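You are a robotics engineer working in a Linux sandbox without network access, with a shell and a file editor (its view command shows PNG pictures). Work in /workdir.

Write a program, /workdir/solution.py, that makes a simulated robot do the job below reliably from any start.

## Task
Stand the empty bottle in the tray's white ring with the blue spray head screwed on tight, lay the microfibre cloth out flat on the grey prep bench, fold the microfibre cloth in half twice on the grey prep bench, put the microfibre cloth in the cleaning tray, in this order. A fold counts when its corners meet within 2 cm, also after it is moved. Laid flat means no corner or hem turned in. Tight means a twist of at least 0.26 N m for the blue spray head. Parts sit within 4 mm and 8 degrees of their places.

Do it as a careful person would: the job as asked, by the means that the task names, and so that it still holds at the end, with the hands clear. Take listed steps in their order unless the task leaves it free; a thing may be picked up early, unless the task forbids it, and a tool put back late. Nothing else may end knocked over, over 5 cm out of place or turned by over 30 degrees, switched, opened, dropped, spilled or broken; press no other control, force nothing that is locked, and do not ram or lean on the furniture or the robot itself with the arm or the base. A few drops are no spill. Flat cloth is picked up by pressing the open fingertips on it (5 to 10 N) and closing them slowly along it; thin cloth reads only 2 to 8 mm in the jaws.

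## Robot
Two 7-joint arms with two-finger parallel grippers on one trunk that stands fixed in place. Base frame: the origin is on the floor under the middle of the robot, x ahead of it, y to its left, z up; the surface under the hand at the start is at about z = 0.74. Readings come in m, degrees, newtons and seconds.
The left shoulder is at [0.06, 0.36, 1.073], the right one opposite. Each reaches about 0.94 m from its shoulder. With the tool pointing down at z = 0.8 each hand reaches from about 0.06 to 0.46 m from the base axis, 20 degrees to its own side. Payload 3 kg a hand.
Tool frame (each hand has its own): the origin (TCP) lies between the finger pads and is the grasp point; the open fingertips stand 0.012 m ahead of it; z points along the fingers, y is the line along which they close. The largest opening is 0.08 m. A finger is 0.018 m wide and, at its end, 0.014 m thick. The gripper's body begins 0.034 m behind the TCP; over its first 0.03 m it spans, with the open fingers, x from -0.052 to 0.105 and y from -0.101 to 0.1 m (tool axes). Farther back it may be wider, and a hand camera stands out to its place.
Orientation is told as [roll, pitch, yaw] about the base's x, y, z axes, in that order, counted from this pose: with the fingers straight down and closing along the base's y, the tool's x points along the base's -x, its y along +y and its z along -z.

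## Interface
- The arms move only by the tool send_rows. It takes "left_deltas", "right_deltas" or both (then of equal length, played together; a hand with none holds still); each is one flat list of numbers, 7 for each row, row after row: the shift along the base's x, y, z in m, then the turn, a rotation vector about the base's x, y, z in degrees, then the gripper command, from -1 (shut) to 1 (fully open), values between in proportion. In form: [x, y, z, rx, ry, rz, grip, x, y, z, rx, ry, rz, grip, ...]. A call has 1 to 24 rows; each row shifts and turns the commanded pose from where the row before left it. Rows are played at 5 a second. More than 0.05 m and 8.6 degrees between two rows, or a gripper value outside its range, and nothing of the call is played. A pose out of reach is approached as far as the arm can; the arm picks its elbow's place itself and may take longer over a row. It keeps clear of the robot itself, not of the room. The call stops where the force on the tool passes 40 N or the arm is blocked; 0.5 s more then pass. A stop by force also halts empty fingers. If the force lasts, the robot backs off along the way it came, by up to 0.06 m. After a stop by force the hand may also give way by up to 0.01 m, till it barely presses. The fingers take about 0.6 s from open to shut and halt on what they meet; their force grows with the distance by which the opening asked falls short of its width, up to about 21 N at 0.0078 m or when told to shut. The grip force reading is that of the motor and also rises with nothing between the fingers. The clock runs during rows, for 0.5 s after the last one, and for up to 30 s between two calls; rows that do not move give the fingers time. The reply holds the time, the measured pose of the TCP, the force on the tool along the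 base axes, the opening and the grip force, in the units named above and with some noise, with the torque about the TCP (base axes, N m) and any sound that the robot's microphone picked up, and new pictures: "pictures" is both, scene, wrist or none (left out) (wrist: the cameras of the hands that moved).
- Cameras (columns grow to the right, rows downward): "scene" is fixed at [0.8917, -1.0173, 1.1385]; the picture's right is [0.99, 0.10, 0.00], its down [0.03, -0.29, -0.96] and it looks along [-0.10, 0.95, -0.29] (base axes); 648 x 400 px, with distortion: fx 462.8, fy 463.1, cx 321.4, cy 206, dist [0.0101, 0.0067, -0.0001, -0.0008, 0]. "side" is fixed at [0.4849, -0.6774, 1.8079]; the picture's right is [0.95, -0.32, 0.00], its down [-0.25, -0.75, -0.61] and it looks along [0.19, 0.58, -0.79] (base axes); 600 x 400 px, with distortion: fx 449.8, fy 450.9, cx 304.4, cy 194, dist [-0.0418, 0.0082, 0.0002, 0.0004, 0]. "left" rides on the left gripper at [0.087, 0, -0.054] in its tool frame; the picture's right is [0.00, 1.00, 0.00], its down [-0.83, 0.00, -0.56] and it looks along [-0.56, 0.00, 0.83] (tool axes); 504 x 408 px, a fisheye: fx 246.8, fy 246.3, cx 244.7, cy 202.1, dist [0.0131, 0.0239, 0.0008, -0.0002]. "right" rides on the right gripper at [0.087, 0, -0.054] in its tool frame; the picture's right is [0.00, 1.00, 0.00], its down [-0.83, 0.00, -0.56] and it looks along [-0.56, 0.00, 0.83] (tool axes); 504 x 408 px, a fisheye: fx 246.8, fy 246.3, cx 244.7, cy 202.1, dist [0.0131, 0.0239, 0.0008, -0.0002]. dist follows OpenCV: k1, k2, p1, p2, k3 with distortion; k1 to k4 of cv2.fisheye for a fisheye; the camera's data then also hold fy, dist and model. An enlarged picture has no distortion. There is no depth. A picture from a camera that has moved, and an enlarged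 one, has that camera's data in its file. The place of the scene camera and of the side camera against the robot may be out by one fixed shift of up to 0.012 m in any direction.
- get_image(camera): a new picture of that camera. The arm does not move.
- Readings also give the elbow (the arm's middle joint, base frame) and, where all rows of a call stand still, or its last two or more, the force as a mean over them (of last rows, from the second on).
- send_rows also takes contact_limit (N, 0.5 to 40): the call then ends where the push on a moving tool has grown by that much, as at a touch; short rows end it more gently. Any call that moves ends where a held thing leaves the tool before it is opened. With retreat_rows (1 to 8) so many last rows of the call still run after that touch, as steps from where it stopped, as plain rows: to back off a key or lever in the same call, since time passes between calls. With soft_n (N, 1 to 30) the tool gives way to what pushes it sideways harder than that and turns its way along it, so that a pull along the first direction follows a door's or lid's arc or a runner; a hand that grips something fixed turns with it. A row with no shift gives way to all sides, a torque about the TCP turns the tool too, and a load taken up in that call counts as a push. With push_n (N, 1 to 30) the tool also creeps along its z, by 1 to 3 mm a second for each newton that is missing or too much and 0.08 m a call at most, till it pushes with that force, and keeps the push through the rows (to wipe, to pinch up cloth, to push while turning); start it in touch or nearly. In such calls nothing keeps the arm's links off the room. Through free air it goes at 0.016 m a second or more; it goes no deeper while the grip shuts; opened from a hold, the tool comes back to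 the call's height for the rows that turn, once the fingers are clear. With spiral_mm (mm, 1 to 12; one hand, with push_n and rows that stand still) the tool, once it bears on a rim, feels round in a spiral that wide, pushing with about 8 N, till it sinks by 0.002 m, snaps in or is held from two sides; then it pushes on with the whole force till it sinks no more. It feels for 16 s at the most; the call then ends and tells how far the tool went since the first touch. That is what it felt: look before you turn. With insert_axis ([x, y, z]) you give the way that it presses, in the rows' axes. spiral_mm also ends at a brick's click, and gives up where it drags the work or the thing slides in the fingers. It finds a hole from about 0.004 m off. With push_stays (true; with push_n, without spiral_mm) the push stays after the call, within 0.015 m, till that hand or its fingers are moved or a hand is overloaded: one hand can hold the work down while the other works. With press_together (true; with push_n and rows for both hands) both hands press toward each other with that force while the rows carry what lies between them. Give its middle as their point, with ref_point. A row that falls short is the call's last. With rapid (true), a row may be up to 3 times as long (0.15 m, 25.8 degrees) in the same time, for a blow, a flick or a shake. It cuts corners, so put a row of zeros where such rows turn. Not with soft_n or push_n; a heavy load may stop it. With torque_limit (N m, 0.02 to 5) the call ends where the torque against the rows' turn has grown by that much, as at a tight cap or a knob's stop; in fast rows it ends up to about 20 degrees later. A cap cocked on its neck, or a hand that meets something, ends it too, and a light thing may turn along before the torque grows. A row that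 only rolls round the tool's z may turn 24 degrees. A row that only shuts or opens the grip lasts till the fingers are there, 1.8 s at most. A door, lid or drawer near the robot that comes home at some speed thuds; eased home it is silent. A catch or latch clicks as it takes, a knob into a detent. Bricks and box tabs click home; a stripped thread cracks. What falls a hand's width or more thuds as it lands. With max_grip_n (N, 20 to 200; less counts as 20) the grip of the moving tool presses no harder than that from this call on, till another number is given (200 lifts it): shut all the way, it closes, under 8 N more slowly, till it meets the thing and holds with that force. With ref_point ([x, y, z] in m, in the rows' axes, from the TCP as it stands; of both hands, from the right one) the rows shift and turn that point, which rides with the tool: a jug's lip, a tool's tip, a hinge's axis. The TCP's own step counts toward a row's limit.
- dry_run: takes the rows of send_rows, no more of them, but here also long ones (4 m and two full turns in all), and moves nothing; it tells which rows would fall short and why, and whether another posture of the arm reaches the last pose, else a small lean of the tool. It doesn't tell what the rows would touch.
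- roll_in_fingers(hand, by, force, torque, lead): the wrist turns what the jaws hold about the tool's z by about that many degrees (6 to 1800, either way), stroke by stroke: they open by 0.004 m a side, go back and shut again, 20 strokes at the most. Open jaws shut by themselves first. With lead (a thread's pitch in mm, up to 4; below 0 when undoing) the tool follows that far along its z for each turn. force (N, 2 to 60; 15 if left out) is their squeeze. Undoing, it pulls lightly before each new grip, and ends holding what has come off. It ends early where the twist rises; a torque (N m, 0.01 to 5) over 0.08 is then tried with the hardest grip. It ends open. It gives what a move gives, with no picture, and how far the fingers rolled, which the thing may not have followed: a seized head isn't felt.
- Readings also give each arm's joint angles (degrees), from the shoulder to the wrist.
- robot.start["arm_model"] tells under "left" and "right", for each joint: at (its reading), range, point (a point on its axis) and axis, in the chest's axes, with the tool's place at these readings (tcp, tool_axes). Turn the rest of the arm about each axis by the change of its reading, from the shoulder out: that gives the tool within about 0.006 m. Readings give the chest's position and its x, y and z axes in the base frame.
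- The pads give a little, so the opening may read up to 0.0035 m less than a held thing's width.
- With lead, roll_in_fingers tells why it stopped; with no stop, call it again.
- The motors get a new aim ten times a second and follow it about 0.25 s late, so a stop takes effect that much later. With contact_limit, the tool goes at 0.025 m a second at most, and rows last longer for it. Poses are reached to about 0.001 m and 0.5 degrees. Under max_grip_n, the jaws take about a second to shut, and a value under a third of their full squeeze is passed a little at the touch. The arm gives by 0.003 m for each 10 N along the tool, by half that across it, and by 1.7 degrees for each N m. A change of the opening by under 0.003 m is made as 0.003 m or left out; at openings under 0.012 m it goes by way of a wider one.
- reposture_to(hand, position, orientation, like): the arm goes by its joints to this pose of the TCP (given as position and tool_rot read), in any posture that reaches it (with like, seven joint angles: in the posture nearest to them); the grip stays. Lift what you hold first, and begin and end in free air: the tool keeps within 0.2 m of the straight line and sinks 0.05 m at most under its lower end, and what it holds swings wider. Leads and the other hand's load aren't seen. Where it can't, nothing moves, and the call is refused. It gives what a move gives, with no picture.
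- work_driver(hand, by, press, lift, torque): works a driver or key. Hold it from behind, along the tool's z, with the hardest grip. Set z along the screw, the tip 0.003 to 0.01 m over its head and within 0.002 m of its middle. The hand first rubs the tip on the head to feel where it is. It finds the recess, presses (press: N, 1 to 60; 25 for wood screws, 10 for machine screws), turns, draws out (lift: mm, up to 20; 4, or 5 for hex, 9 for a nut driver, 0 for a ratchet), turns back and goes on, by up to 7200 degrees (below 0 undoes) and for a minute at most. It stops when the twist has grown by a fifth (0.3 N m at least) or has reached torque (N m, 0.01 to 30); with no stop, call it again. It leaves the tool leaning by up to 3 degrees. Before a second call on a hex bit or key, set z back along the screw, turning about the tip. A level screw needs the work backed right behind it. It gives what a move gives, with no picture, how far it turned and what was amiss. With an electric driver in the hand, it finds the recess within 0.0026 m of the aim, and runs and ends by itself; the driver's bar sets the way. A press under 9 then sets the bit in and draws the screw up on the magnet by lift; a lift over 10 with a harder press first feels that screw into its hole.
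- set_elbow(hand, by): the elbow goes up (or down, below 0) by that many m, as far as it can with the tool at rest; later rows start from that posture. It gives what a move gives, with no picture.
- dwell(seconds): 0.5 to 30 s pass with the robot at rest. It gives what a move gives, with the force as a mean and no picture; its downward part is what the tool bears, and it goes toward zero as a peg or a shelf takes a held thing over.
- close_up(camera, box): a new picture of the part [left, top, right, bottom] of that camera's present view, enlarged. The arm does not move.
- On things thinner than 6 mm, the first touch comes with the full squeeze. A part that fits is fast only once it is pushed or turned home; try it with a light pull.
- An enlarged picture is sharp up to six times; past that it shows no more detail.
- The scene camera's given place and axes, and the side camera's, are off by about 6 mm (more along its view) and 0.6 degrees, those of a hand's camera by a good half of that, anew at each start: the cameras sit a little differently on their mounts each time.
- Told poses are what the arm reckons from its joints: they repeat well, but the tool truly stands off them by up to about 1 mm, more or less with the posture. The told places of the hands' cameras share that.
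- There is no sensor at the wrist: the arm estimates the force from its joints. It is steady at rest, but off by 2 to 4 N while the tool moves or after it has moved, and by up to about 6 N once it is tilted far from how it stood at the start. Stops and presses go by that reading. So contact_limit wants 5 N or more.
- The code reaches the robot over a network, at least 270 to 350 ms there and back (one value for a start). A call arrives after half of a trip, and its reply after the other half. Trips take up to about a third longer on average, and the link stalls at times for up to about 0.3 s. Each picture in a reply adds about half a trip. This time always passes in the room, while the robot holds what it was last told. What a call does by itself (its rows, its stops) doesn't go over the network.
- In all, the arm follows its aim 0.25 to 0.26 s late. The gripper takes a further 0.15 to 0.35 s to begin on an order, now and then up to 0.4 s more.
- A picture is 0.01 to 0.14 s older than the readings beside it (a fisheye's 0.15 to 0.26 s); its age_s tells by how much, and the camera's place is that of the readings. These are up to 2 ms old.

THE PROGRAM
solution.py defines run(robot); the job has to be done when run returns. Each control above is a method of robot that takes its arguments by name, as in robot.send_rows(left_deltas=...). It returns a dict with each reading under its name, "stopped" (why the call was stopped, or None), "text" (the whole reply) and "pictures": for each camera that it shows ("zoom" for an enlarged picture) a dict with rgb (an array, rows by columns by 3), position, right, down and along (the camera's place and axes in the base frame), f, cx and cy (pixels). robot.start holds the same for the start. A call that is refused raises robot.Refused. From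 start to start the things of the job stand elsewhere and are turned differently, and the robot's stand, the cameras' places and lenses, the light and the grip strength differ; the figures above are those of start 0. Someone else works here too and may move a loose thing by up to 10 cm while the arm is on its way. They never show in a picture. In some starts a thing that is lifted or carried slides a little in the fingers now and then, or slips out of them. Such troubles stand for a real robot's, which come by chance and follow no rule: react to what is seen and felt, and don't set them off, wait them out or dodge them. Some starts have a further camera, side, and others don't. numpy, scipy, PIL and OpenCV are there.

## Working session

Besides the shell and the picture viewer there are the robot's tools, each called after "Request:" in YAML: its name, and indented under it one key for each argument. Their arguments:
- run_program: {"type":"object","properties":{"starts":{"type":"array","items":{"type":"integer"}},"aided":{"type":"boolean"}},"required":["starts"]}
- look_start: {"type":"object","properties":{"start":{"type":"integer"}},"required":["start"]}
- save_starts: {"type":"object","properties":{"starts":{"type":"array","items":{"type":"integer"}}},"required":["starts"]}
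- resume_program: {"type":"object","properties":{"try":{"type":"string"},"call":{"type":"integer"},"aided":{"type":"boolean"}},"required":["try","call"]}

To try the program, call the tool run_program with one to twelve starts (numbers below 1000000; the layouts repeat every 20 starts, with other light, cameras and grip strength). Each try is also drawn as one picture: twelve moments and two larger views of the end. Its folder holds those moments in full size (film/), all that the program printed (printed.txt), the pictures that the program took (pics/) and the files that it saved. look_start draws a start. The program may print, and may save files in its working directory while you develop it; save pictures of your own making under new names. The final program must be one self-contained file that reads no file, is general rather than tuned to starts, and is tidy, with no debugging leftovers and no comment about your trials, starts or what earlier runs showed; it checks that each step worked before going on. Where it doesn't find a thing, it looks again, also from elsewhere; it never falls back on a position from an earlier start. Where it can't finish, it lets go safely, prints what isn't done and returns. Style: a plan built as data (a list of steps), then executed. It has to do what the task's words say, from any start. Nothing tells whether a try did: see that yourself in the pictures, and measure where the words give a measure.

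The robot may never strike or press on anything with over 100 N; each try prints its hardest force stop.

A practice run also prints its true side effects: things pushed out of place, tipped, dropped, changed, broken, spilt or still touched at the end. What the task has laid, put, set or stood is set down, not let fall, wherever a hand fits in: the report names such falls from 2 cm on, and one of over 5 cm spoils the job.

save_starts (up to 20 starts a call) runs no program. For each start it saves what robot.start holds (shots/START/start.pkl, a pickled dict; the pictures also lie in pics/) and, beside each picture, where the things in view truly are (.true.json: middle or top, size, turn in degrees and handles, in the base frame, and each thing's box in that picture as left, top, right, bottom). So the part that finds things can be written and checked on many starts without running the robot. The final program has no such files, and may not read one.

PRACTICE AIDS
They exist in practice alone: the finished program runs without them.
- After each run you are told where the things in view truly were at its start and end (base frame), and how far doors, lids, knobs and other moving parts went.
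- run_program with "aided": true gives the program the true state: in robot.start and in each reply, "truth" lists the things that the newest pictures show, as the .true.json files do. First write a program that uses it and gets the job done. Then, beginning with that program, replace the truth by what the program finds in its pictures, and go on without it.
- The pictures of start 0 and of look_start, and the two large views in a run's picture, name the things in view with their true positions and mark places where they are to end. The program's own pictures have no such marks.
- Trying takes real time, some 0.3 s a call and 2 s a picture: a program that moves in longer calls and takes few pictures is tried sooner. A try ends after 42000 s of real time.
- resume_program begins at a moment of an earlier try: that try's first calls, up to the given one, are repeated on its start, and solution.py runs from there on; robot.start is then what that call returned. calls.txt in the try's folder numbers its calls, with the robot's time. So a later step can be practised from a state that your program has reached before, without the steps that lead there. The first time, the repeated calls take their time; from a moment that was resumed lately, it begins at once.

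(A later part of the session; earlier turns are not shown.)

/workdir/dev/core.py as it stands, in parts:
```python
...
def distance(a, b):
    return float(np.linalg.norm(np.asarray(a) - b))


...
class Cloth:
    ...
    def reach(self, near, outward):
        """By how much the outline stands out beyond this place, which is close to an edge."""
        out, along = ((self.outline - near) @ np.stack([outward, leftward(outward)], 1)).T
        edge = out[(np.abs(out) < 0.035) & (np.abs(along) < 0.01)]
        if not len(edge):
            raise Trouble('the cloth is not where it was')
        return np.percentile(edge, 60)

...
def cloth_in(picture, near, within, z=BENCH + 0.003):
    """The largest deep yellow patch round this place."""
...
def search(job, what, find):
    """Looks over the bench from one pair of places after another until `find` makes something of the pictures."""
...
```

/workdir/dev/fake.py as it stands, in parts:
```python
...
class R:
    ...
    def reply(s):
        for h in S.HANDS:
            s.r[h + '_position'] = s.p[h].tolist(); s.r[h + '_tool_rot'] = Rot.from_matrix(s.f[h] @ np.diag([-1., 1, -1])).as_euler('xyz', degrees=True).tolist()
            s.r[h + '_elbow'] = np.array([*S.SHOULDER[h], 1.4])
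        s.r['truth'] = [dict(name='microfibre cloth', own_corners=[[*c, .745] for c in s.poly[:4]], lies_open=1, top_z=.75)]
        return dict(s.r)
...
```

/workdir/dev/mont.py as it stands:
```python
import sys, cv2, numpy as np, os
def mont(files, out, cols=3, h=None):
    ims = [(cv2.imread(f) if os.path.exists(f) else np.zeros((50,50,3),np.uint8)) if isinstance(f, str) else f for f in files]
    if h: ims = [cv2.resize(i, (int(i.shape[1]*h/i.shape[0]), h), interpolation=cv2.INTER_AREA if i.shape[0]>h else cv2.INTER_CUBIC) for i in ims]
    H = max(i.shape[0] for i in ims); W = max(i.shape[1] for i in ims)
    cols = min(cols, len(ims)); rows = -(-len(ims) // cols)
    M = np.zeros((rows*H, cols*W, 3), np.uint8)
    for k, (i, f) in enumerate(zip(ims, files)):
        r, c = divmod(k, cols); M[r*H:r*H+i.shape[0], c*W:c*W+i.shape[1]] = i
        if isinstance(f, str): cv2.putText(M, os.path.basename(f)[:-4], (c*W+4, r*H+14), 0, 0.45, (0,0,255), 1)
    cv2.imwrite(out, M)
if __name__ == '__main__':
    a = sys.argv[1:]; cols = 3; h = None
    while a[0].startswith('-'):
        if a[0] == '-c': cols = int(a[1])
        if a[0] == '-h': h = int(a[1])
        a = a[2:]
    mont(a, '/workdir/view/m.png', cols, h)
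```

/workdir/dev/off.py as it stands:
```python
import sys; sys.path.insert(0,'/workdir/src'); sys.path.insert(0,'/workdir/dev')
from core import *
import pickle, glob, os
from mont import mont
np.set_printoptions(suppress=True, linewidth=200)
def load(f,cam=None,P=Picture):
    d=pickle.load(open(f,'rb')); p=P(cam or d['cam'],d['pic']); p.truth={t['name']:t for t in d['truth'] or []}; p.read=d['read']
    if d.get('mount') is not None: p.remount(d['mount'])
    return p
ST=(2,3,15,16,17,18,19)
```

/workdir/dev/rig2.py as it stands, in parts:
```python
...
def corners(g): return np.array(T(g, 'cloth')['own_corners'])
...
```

View /workdir/view/m.png

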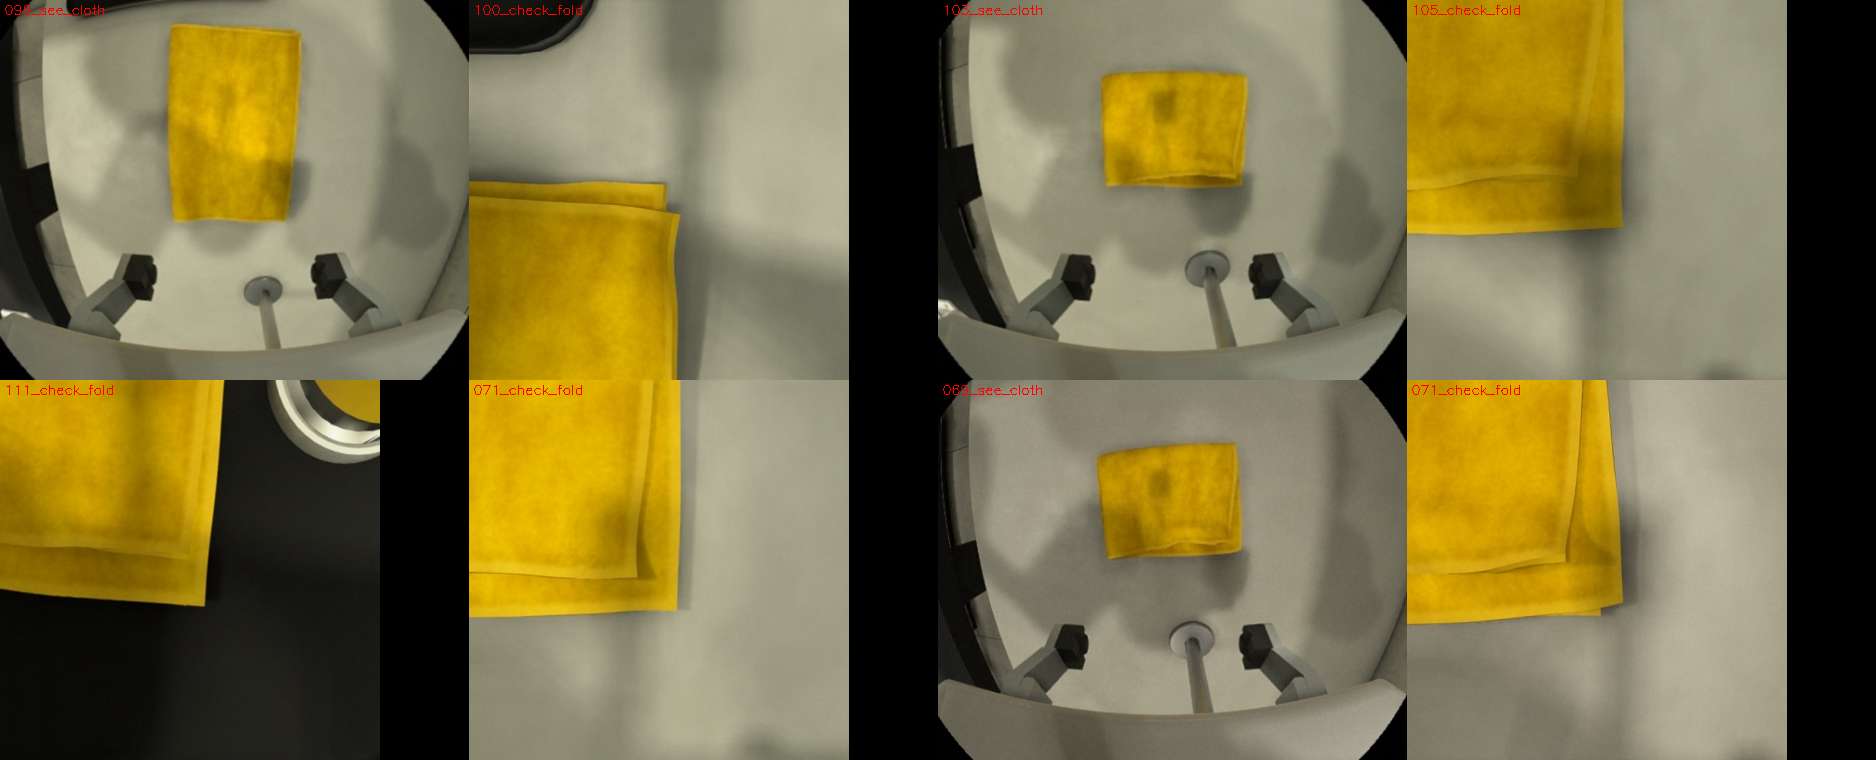

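```bash
cd /workdir && cat > dev/an5.py <<'EOF'
import re,sys,glob,numpy as np
def parse(l):
    m=re.findall(r'\((-?\d+) (-?\d+) (-?\d+)\)',l); v=np.array(m,float); return v[0],v[1],v[2:6]
for run in sys.argv[1:]:
  for f in sorted(glob.glob(f'runs/{run}_start*/log.txt')):
    L=open(f).read().split('\n')
    for i,l in enumerate(L):
        if l.startswith('== fold the cloth in half') and 'again' not in l:
            seg=[]
            for m in L[i+1:]:
                if m.startswith('=='): break
                seg.append(m)
            fo=[m for m in seg if re.match(r'\d+ (_do/)?fold_once L',m)]
            cl=[m for m in seg if 'close_on_cloth' in m]
            rel=[m for m in seg if 'fold_once/release_cloth' in m]
            if len(fo)<2 or not rel: continue
            l0,r0,c0=parse(cl[0])
            o=np.argsort(c0[:,0]); near=o[:2][np.argsort(c0[o[:2],1])]; far=o[2:][np.argsort(c0[o[2:],1])]
            TR,TL=near; BR,BL=far
            a=c0[far].mean(0)-c0[near].mean(0); a[2]=0; a/=np.linalg.norm(a); R=np.array([a,[-a[1],a[0],0],[0,0,1]])
            def s(v): return '(%3d %3d)'%tuple((R@v)[:2].round())
            l1,r1,c1=parse(cl[-1]); l2,r2,c2=parse(fo[1]); _,_,c3=parse(rel[0])
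            print(f[5:17][-3:], 'flat skew n%3d f%3d'%((R@(c0[TL]-c0[TR]))[0],(R@(c0[BL]-c0[BR]))[0]),
              'held R',s(c1[TR]-r1),'L',s(c1[TL]-l1), '| end R',s(c2[TR]-r2),'L',s(c2[TL]-l2),'farmove',s((c2[BR]+c2[BL]-c0[BR]-c0[BL])/2),'| pre',s(c2[TR]-c2[BR]),s(c2[TL]-c2[BL]),'post',s(c3[TR]-c3[BR]),s(c3[TL]-c3[BL]), 'n',len(cl)//2)
EOF
python dev/an5.py 050; grep -n "fold_once" runs/050_start201/log.txt | head -5 | cut -c1-200
```

```text
201 flat skew n  3 f  3 held R (-13 -19) L (  0  22) | end R (-13 -22) L (  0  22) farmove (-13   1) | pre (-41  -9) (-20 -11) post ( -4 -14) (  5 -12) n 1
201 flat skew n  2 f  0 held R ( -2 -27) L (-12  19) | end R ( -6 -26) L (-11  20) farmove (-11  -1) | pre (-36 -10) (-32 -13) post ( -5 -10) (  4 -10) n 1
202 flat skew n -6 f -9 held R ( -3 -23) L (-16  17) | end R ( -1 -23) L (-12  23) farmove (-12   1) | pre (-38  -5) (-29 -14) post ( -9 -13) (  9 -15) n 1
202 flat skew n -1 f  2 held R (-14 -26) L ( -1  22) | end R (-13 -26) L ( -1  21) farmove (-12  -1) | pre (-50 -14) (-25 -13) post ( -9 -24) (  6 -14) n 1
202 flat skew n -7 f -1 held R (  0 -17) L ( -2  20) | end R ( -1 -18) L (  1  20) farmove ( -2   2) | pre (-42  -1) (-14 -11) post (-12  -4) (  3  -6) n 1
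203 flat skew n  1 f  2 held R (-14 -21) L (  1  21) | end R (-11 -24) L (  1  21) farmove (-14  -3) | pre (-44  -8) (-24  -7) post ( -8 -13) (  2  -9) n 1
204 flat skew n -9 f-10 held R (  2 -20) L ( -3  15) | end R (  1 -20) L ( -2  16) farmove (-11   3) | pre (-40  -7) (-15 -18) post (-14 -14) ( 14 -16) n 1
204 flat skew n  7 f  5 held R ( -3 -23) L ( -6  26) | end R ( -4 -22) L ( -5  27) farmove (-12  -1) | pre (-35 -11) (-34  -6) post ( -9 -14) (  0  -8) n 1
206 flat skew n  3 f  6 held R ( -1 -13) L ( -7  24) | end R ( -1 -13) L (  7  25) farmove (-13   1) | pre (-37  -4) (-14  -6) post (-11 -11) ( -1  -8) n 1
207 flat skew n -5 f  3 held R (  0 -21) L ( -3  19) | end R (  1 -20) L (  1  20) farmove ( -4   2) | pre (-39  -8) (-14  -8) post ( -8  -8) (  1  -6) n 1
208 flat skew n -7 f-11 held R (-12 -22) L ( -2  22) | end R (-14 -21) L ( -2  23) farmove (-14   3) | pre (-55  -5) (-15  -9) post (-14 -14) ( 12 -14) n 1
209 flat skew n  9 f  3 held R (-10 -21) L (-12  22) | end R ( -1 -22) L (  1  27) farmove ( -4  -4) | pre (-36  -4) (-32  -4) post (-12  -6) (-19  -5) n 1
209 flat skew n  0 f  2 held R (-10 -24) L (  0  21) | end R (  7 -23) L (  4  21) farmove ( -9   0) | pre (-27  -7) (-20 -10) post (-12 -10) ( -3 -10) n 1
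210 flat skew n -1 f -1 held R (  0 -27) L ( -5  25) | end R (  3 -28) L ( -2  26) farmove ( -7   5) | pre (-22  -4) (-11 -23) post (-12 -14) ( 16 -22) n 2
210 flat skew n  4 f  1 held R ( -6 -25) L (-11  20) | end R (  6 -26) L (  3  24) farmove (  0   6) | pre (-27 -13) (-25 -10) post (-21 -12) ( -2  -8) n 1
211 flat skew n -8 f -5 held R (  6 -19) L ( -7  25) | end R (  5 -20) L ( -6  26) farmove (-14   2) | pre (-33   0) (-25 -12) post (-10  -9) ( 14 -13) n 1
211 flat skew n -3 f  0 held R ( -7 -18) L (  0  21) | end R ( -7 -19) L (  0  22) farmove (-15   6) | pre (-46  -6) (-24 -10) post (-15  -9) (  3 -11) n 1
212 flat skew n -3 f -4 held R (-11 -19) L ( -4  16) | end R (-13 -18) L ( -3  16) farmove (-14   2) | pre (-48  -2) (-24 -18) post (-10 -12) (  8 -14) n 1
172:346 fold_once L(528 272 882) y-87 w3.5 R(535 65 881) y92 w3.2 (525 43 130) (703 51 2) (693 306 6) (526 294 131) 0.58 top143 stops so far: 2, the hardest at 50 N
175:350 fold_once L(677 272 765) y-90 w3.5 R(676 64 764) y89 w3.2 (664 41 12) (705 52 2) (695 306 4) (676 294 13) 0.5 top25 stops so far: 2, the hardest at 50 N
176:352 fold_once/release_cloth L(677 273 874) y-90 w24.6 R(676 63 874) y89 w25.3 (703 38 13) (706 52 2) (695 306 2) (701 294 24) 0.51 top24 stops so far: 2, the hardest at 50 N
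311:668 fold_once L(529 282 882) y-90 w3.5 R(529 79 882) y89 w3.5 (526 53 137) (691 53 2) (692 307 11) (517 301 129) 0.57 top143 stops so far: 3, the hardest at 50 N
314:671 fold_once L(674 275 764) y-92 w3.5 R(666 70 764) y87 w3.5 (660 44 20) (696 54 2) (695 308 9) (663 295 12) 0.52 top25 stops so far: 3, the hardest at 50 N
```

```bash
cd /workdir && for r in 030 031 032 033 034 046; do d=$(ls -d runs/${r}_start* | head -1); echo "== $r"; grep -n "FIRST_FOLD =\|_variant\|_VAR\|^HEM_PINCH" $d/solution.py | cut -c1-200 | head -8; cat runs/${r}_start*/log.txt | grep -c "^## f1"; done; sed -n '/^_CAP/,/^# =====/p' runs/046_start180/solution.py
```

```text
== 030
23
== 031
8
== 032
1128:HEM_PINCH = Pinch(0.008, 0.04, 0.757, 6, 3)
1847:HEM_PINCH, FOLD_AT, FOLD_END = [(Pinch(0.008, 0.04, 0.757, 6, 3), 0.03, 0.01), (Pinch(0.005, 0.034, 0.757, 6, 4), 0.018, 0.008), (Pinch(0.025, 0.038, 0.757, 7, 0), 0.03, 0.018)][_V[0]]
5
== 033
1156:HEM_PINCH = Pinch(0.008, 0.04, 0.757, 6, 3)
1819:def _variant(n):
1856:    v = _variant(_cycle[0]); _cycle[0] += 1
13
== 034
1204:HEM_PINCH = Pinch(0.008, 0.04, 0.757, 6, 3)
1213:FIRST_FOLD = Fold(0.03, 0.002, 0.0105, -2.7, 0.127)
1897:def _variant(n):
1900:    FIRST_FOLD = FIRST_FOLD._replace(short=[0.0, 0.004][v[0]])
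1926:    v = _variant(_cycle[0]); _cycle[0] += 1
21
== 046
1207:HEM_PINCH = Pinch(0.008, 0.04, 0.757, 6, 3)
1216:FIRST_FOLD = Fold(0.026, 0.002, 0.0105, 0.0, 0.127)
1916:def _variant(n):
1944:    v = _variant(_cycle[0]); _cycle[0] += 1
16
_CAP, _CYCLES = 800, 3
MOST_REFOLDS = 0
def _variant(n):
    global FIRST_FOLD, SECOND_FOLD
    v = ((_S + n) % 2,)
    SECOND_FOLD = SECOND_FOLD._replace(short=[-0.003, -0.007][v[0]])
    return v

# ================= parallel experiment
```

```bash
cd /workdir && cat > dev/an6.py <<'EOF'
import re,sys,glob,numpy as np
np.set_printoptions(suppress=True,precision=2,linewidth=200)
def parse(l):
    m=re.findall(r'\((-?\d+) (-?\d+) (-?\d+)\)',l); v=np.array(m,float); return v[0],v[1],v[2:6]
rows=[]
for run in sys.argv[1:]:
  for f in sorted(glob.glob(f'runs/{run}_start*/log.txt')):
    L=open(f).read().split('\n'); k=0
    for i,l in enumerate(L):
        if l.startswith('== fold the cloth in half') and 'again' not in l:
            seg=[]
            for m in L[i+1:]:
                if m.startswith('=='): break
                seg.append(m)
            fo=[m for m in seg if re.match(r'\d+ (_do/)?fold_once L',m)]
            cl=[m for m in seg if 'close_on_cloth' in m]
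            rel=[m for m in seg if 'fold_once/release_cloth' in m]
            if len(fo)<2 or not rel: continue
            l0,r0,c0=parse(cl[0]); k+=1
            o=np.argsort(c0[:,0]); near=o[:2][np.argsort(c0[o[:2],1])]; far=o[2:][np.argsort(c0[o[2:],1])]
            TR,TL=near; BR,BL=far
            a=c0[far].mean(0)-c0[near].mean(0); a[2]=0; a/=np.linalg.norm(a); R=np.array([a,[-a[1],a[0],0],[0,0,1]])
            l1,r1,c1=parse(cl[-1]); l2,r2,c2=parse(fo[1]); _,_,c3=parse(rel[0])
            c0,c1,c2,c3,l1,r1,l2,r2=[v@R.T for v in (c0,c1,c2,c3,l1,r1,l2,r2)]
            pr,pl=c3[TR]-c3[BR],c3[TL]-c3[BL]
            sc=[m for m in L[:i] if '> see_cloth' in m][-1]; e=np.array(re.findall(r'\((-?\d+) (-?\d+)\)',sc),float)@R[:2,:2].T
            rows.append(dict(run=run,s=f.split('start')[1][:-8],k=k,ang=np.degrees(np.arctan2(a[1],a[0])),n=(c0[TL]-c0[TR])[0],f=(c0[BL]-c0[BR])[0],en=(e[0]-e[1])[0],ef=(e[2]-e[3])[0],
              hturn=(l2-r2)[0],hturn0=(l1-r1)[0],hy=((l2+r2)-(l1+r1))[1]/2,hy2=((l2+r2)-(c2[BL]+c2[BR]))[1]/2, fy=((c2[BL]+c2[BR])-(c0[BL]+c0[BR]))[1]/2,f2=(c2[BL]-c2[BR])[0],
              hx=((l2+r2)+(l1+r1)-(c0[TL]+c0[TR])-(c2[BL]+c2[BR]))[0]/2, c=(pr+pl)[0]/2,turn=(pl-pr)[0],yR=pr[1],yL=pl[1],y=(pr+pl)[1]/2,tries=len(cl)//2,
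              zTR=c0[TR][2],zTL=c0[TL][2],zBR=c0[BR][2],zBL=c0[BL][2],len=(c0[far].mean(0)-c0[near].mean(0))[0]))
import pickle; pickle.dump(rows,open('/tmp/rows.pkl','wb'))
def col(k,rs): return np.array([r[k] for r in rs],float)
rs=[r for r in rows if r['tries']==1 and abs(r['c'])<25 and abs(r['y'])<35]
for run in sys.argv[1:]:
    q=[r for r in rs if r['run']==run]
    if q: print(run,len(q),' '.join('%s %.1f/%.1f'%(k,col(k,q).mean(),col(k,q).std()) for k in ('ang','n','f','hturn','hy','hx','c','turn','y')))
for y,xs in (('turn',['hturn']),('turn',['hturn','hy','n','f']),('turn',['hturn','hy','en','ef']),('turn',['hturn','hturn0','hy','n','f']),('y',['hturn','hy']),('y',['hturn','hy','n','f']),('y',['hturn','hy','en','ef']),('c',['hx']),('c',['hx','n','f','len','zTR','zTL']),('f',['ang']),('n',['ang']),('f',['ef']),('n',['en'])):
    X=np.c_[np.ones(len(rs)),np.array([col(x,rs) for x in xs]).T]; b=np.linalg.lstsq(X,col(y,rs),rcond=None)[0]
    print(y,xs,b,'sd %.1f -> %.1f'%(col(y,rs).std(),(col(y,rs)-X@b).std()))
EOF
python dev/an6.py 032 033 034 046 050
```

```text
032 5 ang 2.6/2.0 n -1.6/5.8 f -2.2/4.4 hturn -5.1/9.9 hy 0.2/2.1 hx -17.7/3.6 c 1.3/8.5 turn -1.7/5.6 y -1.0/2.7
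033 13 ang 0.6/1.4 n -0.8/4.0 f -1.8/3.9 hturn -6.0/6.3 hy -10.0/1.6 hx -21.8/9.0 c -0.4/4.9 turn 11.4/5.7 y -10.9/1.6
034 19 ang 0.5/3.0 n -1.0/5.5 f -1.8/4.4 hturn 9.2/2.7 hy -9.5/3.0 hx -17.2/3.7 c -0.8/3.8 turn 16.8/6.3 y -12.2/2.6
046 14 ang 0.7/3.1 n -2.1/7.0 f -3.1/5.6 hturn 0.8/3.6 hy -10.2/5.8 hx -17.8/3.5 c -0.7/3.8 turn 18.2/10.0 y -14.1/4.0
050 17 ang 1.2/2.2 n -1.2/5.7 f -0.6/5.4 hturn 10.4/3.6 hy -8.7/3.3 hx -19.7/3.0 c -3.7/4.4 turn 14.1/8.1 y -11.1/3.3
turn ['hturn'] [12.61  0.37] sd 9.0 -> 8.5
turn ['hturn', 'hy', 'n', 'f'] [ 7.29  0.44 -0.31 -0.05 -1.27] sd 9.0 -> 5.8
turn ['hturn', 'hy', 'en', 'ef'] [ 8.29  0.46 -0.25 -0.27 -1.2 ] sd 9.0 -> 6.1
turn ['hturn', 'hturn0', 'hy', 'n', 'f'] [ 6.13  0.41 -0.47 -0.4   0.27 -1.25] sd 9.0 -> 5.8
y ['hturn', 'hy'] [-5.96 -0.08  0.56] sd 4.3 -> 3.4
y ['hturn', 'hy', 'n', 'f'] [-4.1  -0.09  0.69  0.09  0.33] sd 4.3 -> 2.8
y ['hturn', 'hy', 'en', 'ef'] [-4.34 -0.1   0.67  0.09  0.37] sd 4.3 -> 2.9
c ['hx'] [7.71 0.48] sd 4.9 -> 4.2
c ['hx', 'n', 'f', 'len', 'zTR', 'zTL'] [-238.14    0.6    -0.38   -0.09    0.75   -0.01   -0.24] sd 4.9 -> 3.6
f ['ang'] [-2.15  0.43] sd 4.9 -> 4.8
n ['ang'] [-1.59  0.36] sd 5.7 -> 5.6
f ['ef'] [-0.82  0.95] sd 4.9 -> 3.1
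n ['en'] [0.63 0.89] sd 5.7 -> 2.1
```

```bash
cd /workdir && cat > dev/an7.py <<'EOF'
import re,sys,glob,numpy as np
def parse(l):
    m=re.findall(r'\((-?\d+) (-?\d+) (-?\d+)\)',l); v=np.array(m,float); return v[0],v[1],v[2:6]
out=[]
for run in sys.argv[1:]:
  for f in sorted(glob.glob(f'runs/{run}_start*/log.txt')):
    L=open(f).read().split('\n'); s=[]; last=None; prev=None; pulled=None; first=True
    for l in L:
        if not re.match(r'\d+ \S+ L\(',l) or ' top' not in l: continue
        if 'lay_doubled' in l:
            a,b,c=parse(l); i=np.argmin(np.linalg.norm(c-(a-[0,0,740]),axis=1)); j=np.argmin(np.linalg.norm(c-(b-[0,0,740]),axis=1))
            if last!='d': s.append('| pull%d%d'%(i,j))
            last='d'; pulled=i%2; first=True
        elif 'lay_down/release_cloth' in l:
            a,b,c=parse(l); op=float(l.split(' top')[0].split()[-1]); last='l'
            if op>=0.97:
                d=np.linalg.norm(c[0]-c[2])-np.linalg.norm(c[1]-c[3]); o=np.argsort(c[:,0]); far=o[2:][np.argsort(c[o[2:],1])]
                s.append('%+.0f(BL%d)'%(d,far[1])); out.append((pulled,far[1]%2,first,d))
            else: s.append('-')
            first=False
    print(f[5:-8],' '.join(s))
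o=np.array(out,float)
for p in (0,1):
  for b in (0,1):
    q=o[(o[:,0]==p)&(o[:,1]==b)]; print('pulled',p,'BL',b,len(q),q[:,3].mean().round(1),q[:,3].std().round(1))
EOF
python dev/an7.py 033 034 046 050
```

```text
033_start156 | pull20 - +4(BL3) +3(BL2) | pull31 -1(BL1)
033_start157 | pull20 +7(BL2) | pull31
033_start158 
033_start159 | pull20 +5(BL2) +7(BL3) | pull13 -5(BL1)
033_start160 | pull20 - +7(BL2) +10(BL3) | pull31 +11(BL3)
033_start161 | pull20 -1(BL0) | pull31 +2(BL3)
033_start162 | pull02 +13(BL0) +12(BL1) | pull13
033_start163 | pull20 +76(BL2) +9(BL3) +2(BL2) | pull13 -6(BL1)
033_start164 | pull20 - +6(BL3) +2(BL2) | pull31
033_start165 | pull20 -18(BL2) +6(BL3) | pull20 +15(BL2)
033_start166 | pull20 - +2(BL3) +6(BL3)
033_start167 | pull20 +12(BL2) +5(BL3) | pull02
034_start168 | pull20 - +19(BL3) | pull20 +3(BL0)
034_start169 | pull20 +5(BL2) | pull31
034_start170 | pull20 - | pull02 - - +2(BL0) | pull31 -3(BL2)
034_start171 | pull20 - +1(BL3) | pull20 -23(BL2)
034_start172 | pull20 - +13(BL3) | pull31 -4(BL3) -3(BL2)
034_start173 | pull20 - | pull20 +2(BL2) | pull13
034_start174 | pull20 +17(BL0) +20(BL1) +6(BL0) | pull20 +17(BL2) +1(BL3)
034_start175 | pull20 +9(BL3) | pull02 +26(BL0) +11(BL1)
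034_start176 | pull20 +6(BL1) +1(BL0) | pull02 +10(BL0) +12(BL1)
034_start177 | pull20 +3(BL2) +7(BL3) | pull13 - | pull13
034_start178 | pull20 +3(BL2) | pull31 -5(BL3) | pull20 - | pull20
034_start179 | pull20 +3(BL2) | pull13 - | pull20
046_start180 | pull20 +13(BL2) +13(BL3) | pull31 -10(BL0)
046_start181 | pull20 +2(BL1) | pull02 -3(BL0) +3(BL1)
046_start182 | pull20 +15(BL2) | pull20
046_start183 | pull20 +12(BL1)
046_start184 
046_start185 | pull20 - | pull20 - +13(BL3)
046_start186 | pull31 -8(BL1) | pull02 +11(BL0) +14(BL1)
046_start187 | pull20 +75(BL2) +3(BL3) | pull31
046_start188 | pull20 - +8(BL3) | pull31
046_start189 | pull20 +8(BL2) | pull31 +15(BL0)
046_start190 | pull20 +17(BL2) +11(BL3) | pull31 +6(BL2) | pull20
046_start191 | pull20 - +10(BL3) | pull20
050_start201 | pull20 +16(BL2) +12(BL3) +6(BL2) | pull20 +5(BL3) +2(BL2)
050_start202 | pull20 +17(BL2) +12(BL3) - | pull13 -1(BL1) - | pull31 -7(BL2)
050_start203 | pull20 - +16(BL3) +3(BL2) | pull20 - +11(BL2) +9(BL3)
050_start204 | pull20 +14(BL2) +16(BL3) - | pull13 - | pull13 -11(BL1)
050_start205 
050_start206 | pull20 -8(BL1) | pull02
050_start207 | pull20 +75(BL2) | pull31 -1(BL2) | pull31 +3(BL2)
050_start208 | pull20 +13(BL0) +15(BL1) - - | pull13 -
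050_start209 | pull20 +11(BL0) - - | pull02 +2(BL0)
050_start210 | pull20 - +3(BL3) - - | pull13 +5(BL0) - -
050_start211 | pull20 +14(BL2) +11(BL3) - - | pull13 - +3(BL1) - -
050_start212 | pull20 +13(BL2) +7(BL3) | pull13
pulled 0 BL 0 46 11.8 18.8
pulled 0 BL 1 37 9.2 4.8
pulled 1 BL 0 9 -1.1 4.8
pulled 1 BL 1 15 -0.7 6.7
```

```bash
cd /workdir && python - <<'EOF'
import re
s=open('dev/an6.py').read()
s=s.replace("            rows.append(dict(run=run,","""            pic=[m.split()[2] for m in L[:i] if ' PIC ' in m and 'see_cloth' in m][-1]
            nxt=[]
            for m in L[i+1:]:
                if m.startswith('== lay'): break
                if m.startswith('## f2') or m.startswith('## tray'): nxt.append(m)
            rows.append(dict(pic=f[:-7]+pic+'.pkl',par=int(BL%2),nxt=nxt,run=run,""")
open('dev/an6.py','w').write(s)
EOF
python dev/an6.py 032 033 034 046 050 >/dev/null; cat > dev/an8.py <<'EOF'
from off import *
import re
rows=[r for r in pickle.load(open('/tmp/rows.pkl','rb')) if r['tries']==1 and abs(r['c'])<25 and abs(r['y'])<35 and os.path.exists(r['pic'])]
for r in rows:
    p=load(r['pic']); m=np.array(p.truth['microfibre cloth']['own_corners'])[:,:2].mean(0); c=cloth_in(p,m,0.32)
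    r['diag']=(distance(c.corners[2],c.corners[1])-distance(c.corners[3],c.corners[0]))/1.59*1000
    def edge(out,al,half,d):
        return (c.reach(c.middle+out*half+al*d,out)-c.reach(c.middle+out*half-al*d,out))/(2*d)
    far=edge(c.away,c.across,c.depth/2,.085); near=-edge(-c.away,c.across,c.depth/2,.085)
    left=edge(c.across,c.away,c.breadth/2,.12); right=-edge(-c.across,c.away,c.breadth/2,.12)
    side=(left+right)/2
    r['edge']=((far+near)/2+side)*254; r['efar']=(far+side)*254; r['enear']=(near+side)*254; r['side']=side*254; r['true']=(r['n']+r['f'])/2
pickle.dump(rows,open('/tmp/rows2.pkl','wb'))
def col(k,rs=rows): return np.array([r[k] for r in rs],float)
def reg(y,xs,rs=rows):
    X=np.c_[np.ones(len(rs)),np.array([col(x,rs) for x in xs]).T]; Y=col(y,rs); b=np.linalg.lstsq(X,Y,rcond=None)[0]; sd=(Y-X@b).std(ddof=X.shape[1])
    print(len(rs),y,xs,b.round(2),'se',(sd*np.sqrt(np.diag(np.linalg.inv(X.T@X)))).round(2),'sd %.1f -> %.1f'%(Y.std(),sd))
for x in ('true','diag','edge','efar','enear'): print(x,col(x).mean().round(1),col(x).std().round(1)); reg('turn',['hturn','hy',x]); reg('y',['hturn','hy',x]); reg('c',['hx',x])
reg('turn',['hturn','hy','edge','par']); reg('y',['hturn','hy','edge','par']); reg('hy',['side','edge']); reg('hy',['side','edge','fy']); reg('hturn',['side','edge'],[r for r in rows if r['run'] in('034','050')])
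EOF
cd dev && sed -i "s#r\['pic'\]#'../'+r['pic']#g" an8.py && python an8.py
```

```text
true -1.5 5.0
68 turn ['hturn', 'hy', 'true'] [ 8.54  0.39 -0.24 -1.21] se [1.87 0.09 0.18 0.16] sd 9.0 -> 6.4
68 y ['hturn', 'hy', 'true'] [-4.35 -0.08  0.67  0.4 ] se [0.85 0.04 0.08 0.07] sd 4.3 -> 2.9
68 c ['hx', 'true'] [ 7.48  0.49 -0.31] se [1.8  0.09 0.1 ] sd 4.9 -> 4.0
diag -0.9 4.3
68 turn ['hturn', 'hy', 'diag'] [ 8.58  0.42 -0.3  -1.33] se [1.96 0.1  0.19 0.2 ] sd 9.0 -> 6.7
68 y ['hturn', 'hy', 'diag'] [-4.47 -0.09  0.69  0.41] se [0.9  0.05 0.09 0.09] sd 4.3 -> 3.1
68 c ['hx', 'diag'] [ 7.82  0.5  -0.33] se [1.82 0.09 0.11] sd 4.9 -> 4.0
edge -0.3 4.4
68 turn ['hturn', 'hy', 'edge'] [ 8.4   0.37 -0.44 -1.34] se [2.  0.1 0.2 0.2] sd 9.0 -> 6.8
68 y ['hturn', 'hy', 'edge'] [-4.35 -0.07  0.73  0.44] se [0.9  0.05 0.09 0.09] sd 4.3 -> 3.0
68 c ['hx', 'edge'] [ 8.    0.5  -0.32] se [1.82 0.09 0.11] sd 4.9 -> 4.1
efar 0.3 4.4
68 turn ['hturn', 'hy', 'efar'] [10.46  0.36 -0.29 -1.16] se [2.04 0.11 0.21 0.21] sd 9.0 -> 7.2
68 y ['hturn', 'hy', 'efar'] [-5.01 -0.07  0.69  0.38] se [0.89 0.05 0.09 0.09] sd 4.3 -> 3.1
68 c ['hx', 'efar'] [ 8.11  0.49 -0.29] se [1.84 0.09 0.11] sd 4.9 -> 4.1
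enear -0.8 4.9
68 turn ['hturn', 'hy', 'enear'] [ 7.7   0.38 -0.44 -1.16] se [2.11 0.1  0.21 0.19] sd 9.0 -> 6.9
68 y ['hturn', 'hy', 'enear'] [-4.14 -0.08  0.73  0.37] se [0.94 0.05 0.09 0.08] sd 4.3 -> 3.1
68 c ['hx', 'enear'] [ 7.83  0.5  -0.28] se [1.83 0.09 0.1 ] sd 4.9 -> 4.1
68 turn ['hturn', 'hy', 'edge', 'par'] [ 7.49  0.44 -0.24 -1.01  4.34] se [2.01 0.1  0.22 0.26 2.23] sd 9.0 -> 6.6
68 y ['hturn', 'hy', 'edge', 'par'] [-3.9  -0.11  0.64  0.27 -2.13] se [0.9  0.05 0.1  0.12 0.99] sd 4.3 -> 3.0
68 hy ['side', 'edge'] [-8.95  0.33 -0.49] se [0.51 0.49 0.17] sd 4.5 -> 4.2
68 hy ['side', 'edge', 'fy'] [-10.14   0.18  -0.15   0.78] se [0.49 0.42 0.16 0.15] sd 4.5 -> 3.5
36 hturn ['side', 'edge'] [ 9.84  0.48 -0.33] se [0.53 0.59 0.19] sd 3.2 -> 3.2
```

```bash
cd /workdir/dev && cat > an9.py <<'EOF'
import pickle,re,numpy as np
np.set_printoptions(suppress=True,linewidth=200)
rows=pickle.load(open('/tmp/rows2.pkl','rb')); rs=[]
for r in rows:
    if r['run'] not in ('034','046','050'): continue
    t=[m for m in r['nxt'] if m.startswith('## tray')]; f=[m for m in r['nxt'] if m.startswith('## f2')]
    if not f: continue
    def P(m): return np.array(re.findall(r'\((-?\d+) (-?\d+) (-?\d+)\)',m),float), [int(v) for v in re.search(r'xy (\d+) 3d (\d+)',m).groups()]
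    a,g=P(f[0]); r.update(bx=a[2,0],by=a[2,1],bz=a[2,2],dy=a[1,1]-a[2,1],dx=a[1,0]-a[2,0],g3=g[1],gxy=g[0])
    rs.append(r)
    print(r['run'],r['s'],'skew%3d turn%3d c%3d y%4d zBL%3d'%(r['diag'],r['turn'],r['c'],r['y'],r['zBL']),f[0][6:].split(' top')[0],'|',t[0].split(' top')[0][13:] if t else '')
def col(k,rs=rs): return np.array([r[k] for r in rs],float)
def reg(y,xs,rs=rs):
    X=np.c_[np.ones(len(rs)),np.array([col(x,rs) for x in xs]).T]; Y=col(y,rs); b=np.linalg.lstsq(X,Y,rcond=None)[0]; sd=(Y-X@b).std(ddof=X.shape[1])
    print(len(rs),y,xs,b.round(2),'se',(sd*np.sqrt(np.diag(np.linalg.inv(X.T@X)))).round(2),'sd %.1f -> %.1f'%(Y.std(),sd))
q=[r for r in rs if r['gxy']<35]
for r in q: r['r50']=r['run']=='050'; r['xL']=r['c']+r['turn']/2
for y in ('bx','by','bz','dy'): reg(y,['diag','xL','y','r50'],q)
EOF
python an9.py
```

```text
034 168 skew -8 turn 23 c  4 y -14 zBL 15 t368 z2 (-8 -13 2) (1 -16 8) (-15 -12 16) xy 19 3d 24 | z6 (-8 -9 6) (0 -10 12) (-13 0 21) xy 16 3d 19
034 169 skew  4 turn 12 c -2 y -11 zBL  5 t613 z2 (-8 -8 4) (0 -27 5) (-11 -20 17) xy 27 3d 27 | z6 (-7 -9 9) (-4 -21 11) (-5 -8 21) xy 21 3d 22
034 170 skew  5 turn  4 c -3 y  -9 zBL 16 FAILED t636 z2 (-6 -5 15) (-8 248 19) (-5 250 14) xy 255 3d 255 | 
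034 171 skew  0 turn 17 c  4 y -11 zBL  3 t455 z2 (-1 -8 4) (3 -37 4) (2 -28 13) xy 37 3d 37 | D t497 z6 (-6 -14 6) (-1 -41 7) (-3 -29 15) xy 41 3d 41
034 171 skew  1 turn 19 c  4 y -11 zBL  2 t787 z2 (-1 -11 3) (2 -23 9) (-16 -12 23) xy 23 3d 29 | z6 (1 -8 9) (-1 -15 15) (-11 -2 24) xy 16 3d 21
034 173 skew  2 turn 14 c -1 y -11 zBL  7 t422 z2 (-8 -10 5) (3 -19 6) (-5 -8 18) xy 19 3d 19 | z6 (-8 -7 9) (3 -20 9) (1 -7 19) xy 20 3d 20
034 174 skew  2 turn 12 c -1 y -10 zBL 11 FAILED t590 z13 (-7 -10 13) (-4 243 21) (-7 250 8) xy 260 3d 260 | 
034 175 skew -5 turn 26 c -1 y -12 zBL  2 FAILED t495 z3 (-14 -11 14) (-3 244 17) (-10 250 2) xy 260 3d 260 | 
034 175 skew -7 turn 29 c  2 y -15 zBL  6 t813 z6 (-11 -14 6) (0 -22 8) (-14 -14 13) xy 22 3d 22 | z10 (-13 -10 11) (-3 -12 14) (-15 -2 18) xy 16 3d 17
034 176 skew  3 turn 12 c -7 y -11 zBL 15 t481 z2 (-12 -11 9) (-3 -20 3) (-1 -11 12) xy 20 3d 20 | z6 (-9 -2 12) (-2 -10 9) (2 4 13) xy 14 3d 14
034 176 skew -4 turn 27 c -3 y -15 zBL 14 t849 z2 (-18 -13 8) (3 -12 4) (-5 -3 12) xy 21 3d 22 | z6 (-16 -6 14) (0 -5 11) (-2 9 15) xy 21 3d 21
034 177 skew -3 turn 20 c  2 y -12 zBL  6 FAILED t425 z6 (-9 -2 6) (-1 253 10) (-4 257 2) xy 259 3d 259 | 
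034 178 skew  6 turn 10 c -5 y -17 zBL  8 t503 z4 (-10 -17 2) (0 -11 8) (-3 -6 15) xy 19 3d 19 | z8 (-10 -11 7) (-3 -6 12) (-1 6 18) xy 18 3d 21
046 180 skew -6 turn 20 c  0 y -14 zBL 16 t350 z2 (-8 -15 6) (0 -7 11) (-11 -3 16) xy 17 3d 18 | z6 (-11 -8 11) (-2 -2 15) (-6 10 17) xy 18 3d 19
046 180 skew -4 turn 35 c -3 y  -9 zBL 15 t731 z2 (-23 -13 6) (3 -11 9) (-20 -9 13) xy 26 3d 26 | z6 (-21 -11 11) (2 -6 13) (-8 2 17) xy 23 3d 24
046 183 skew -1 turn 12 c -3 y -22 zBL 15 t564 z4 (-13 -21 2) (-4 -4 8) (-10 -9 11) xy 24 3d 24 | z8 (-11 -20 6) (-2 -9 12) (-15 -10 16) xy 23 3d 23
046 185 skew -3 turn 21 c  5 y -10 zBL 16 t638 z2 (-1 -8 7) (1 -12 16) (-14 -4 15) xy 17 3d 19 | z6 (-2 -8 10) (-2 -12 19) (-15 -1 18) xy 17 3d 19
046 186 skew  2 turn 12 c -4 y -16 zBL  8 t468 z4 (-6 -17 11) (-1 -8 12) (-8 -6 15) xy 18 3d 19 | z7 (-7 -11 15) (-1 -1 14) (-3 3 18) xy 14 3d 14
046 186 skew -4 turn 35 c  6 y -19 zBL 15 t762 z2 (-9 -21 7) (-1 -12 14) (-24 -12 14) xy 26 3d 29 | 
046 187 skew -1 turn 14 c  2 y -11 zBL 13 t369 z2 (-7 -9 2) (-2 -17 13) (-11 -8 18) xy 17 3d 20 | z6 (-7 -10 6) (-3 -16 17) (-6 0 19) xy 16 3d 19
046 188 skew -5 turn 30 c -1 y -18 zBL  3 t490 z2 (-17 -18 3) (2 -17 10) (-13 -13 17) xy 24 3d 24 | z6 (-21 -13 9) (-4 -12 14) (-10 -3 22) xy 25 3d 25
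046 189 skew  4 turn  9 c  1 y -14 zBL  5 t343 z2 (-3 -14 6) (1 -16 9) (-10 -4 24) xy 16 3d 24 | z6 (2 -7 9) (2 -9 13) (-5 4 24) xy 14 3d 19
046 190 skew -6 turn 19 c  0 y -14 zBL 10 t382 z2 (-12 -15 2) (-3 -11 14) (-11 -10 21) xy 18 3d 24 | z6 (-12 -14 6) (-7 -12 16) (-14 -3 22) xy 18 3d 21
046 190 skew  0 turn  4 c -3 y -10 zBL  2 t657 z3 (-5 -12 6) (-2 -12 9) (-10 3 21) xy 16 3d 21 | z7 (-6 -9 9) (-4 -9 12) (-5 4 22) xy 13 3d 18
046 191 skew -8 turn 20 c  0 y -14 zBL  6 t414 z4 (-13 -16 2) (-5 -13 16) (-14 -10 19) xy 20 3d 22 | z8 (-13 -13 8) (-7 -12 17) (-11 -2 21) xy 18 3d 18
050 201 skew  4 turn  9 c  0 y -13 zBL  7 t395 z2 (-2 -14 5) (2 -16 8) (-13 -4 22) xy 19 3d 24 | z6 (-1 -10 9) (1 -12 12) (-5 2 22) xy 14 3d 17
050 201 skew  6 turn  8 c  0 y  -9 zBL 11 t711 z2 (-4 -10 8) (4 -10 9) (-13 6 36) xy 23 3d 36 | z6 (-5 -9 11) (1 -9 13) (-6 7 31) xy 16 3d 26
050 202 skew -3 turn 14 c -4 y  -5 zBL  5 t773 z2 (-12 -5 5) (-1 -5 8) (-7 6 17) xy 13 3d 17 | z6 (-11 -3 9) (0 -3 11) (-1 9 18) xy 15 3d 17
050 203 skew  2 turn 10 c -3 y -10 zBL  7 FAILED t392 z2 (-7 -11 7) (1 -7 8) (-16 9 36) xy 24 3d 38 | 
050 204 skew  6 turn  9 c -4 y -11 zBL 10 t669 z3 (-4 -14 7) (0 -16 11) (-5 -8 16) xy 16 3d 17 | z8 (-3 -9 11) (-1 -11 15) (-4 -1 20) xy 11 3d 13
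050 206 skew  0 turn  9 c -5 y  -9 zBL  5 t576 z4 (-11 -10 8) (-7 -14 12) (-7 -3 17) xy 15 3d 17 | z7 (-11 -8 12) (-7 -11 15) (-6 0 18) xy 13 3d 15
050 207 skew -2 turn  8 c -3 y  -7 zBL  2 t510 z2 (-7 -8 7) (-2 -11 9) (-5 3 21) xy 14 3d 19 | z6 (-7 -6 11) (-3 -7 13) (-2 7 24) xy 14 3d 19
050 209 skew  0 turn  8 c -7 y -10 zBL  2 t727 z6 (-13 -9 7) (-9 -13 10) (-8 2 16) xy 15 3d 16 | z10 (-15 -7 10) (-11 -12 13) (-3 4 19) xy 17 3d 18
050 212 skew -4 turn 18 c  0 y -13 zBL  9 t466 z2 (-9 -12 3) (0 -10 12) (-8 -4 16) xy 15 3d 16 | z6 (-9 -11 8) (0 -10 14) (-3 0 17) xy 14 3d 15
29 bx ['diag', 'xL', 'y', 'r50'] [-4.97 -0.14 -0.67  0.03 -2.24] se [3.34 0.18 0.14 0.22 1.84] sd 5.0 -> 3.6
29 by ['diag', 'xL', 'y', 'r50'] [-1.53 -0.23 -0.3   0.33  6.48] se [4.85 0.26 0.2  0.33 2.68] sd 6.7 -> 5.2
29 bz ['diag', 'xL', 'y', 'r50'] [18.99  0.52  0.24  0.26  4.46] se [5.04 0.27 0.21 0.34 2.78] sd 5.8 -> 5.4
29 dy ['diag', 'xL', 'y', 'r50'] [-18.24  -0.35  -0.04  -0.83  -1.81] se [3.28 0.18 0.13 0.22 1.81] sd 5.2 -> 3.5
```

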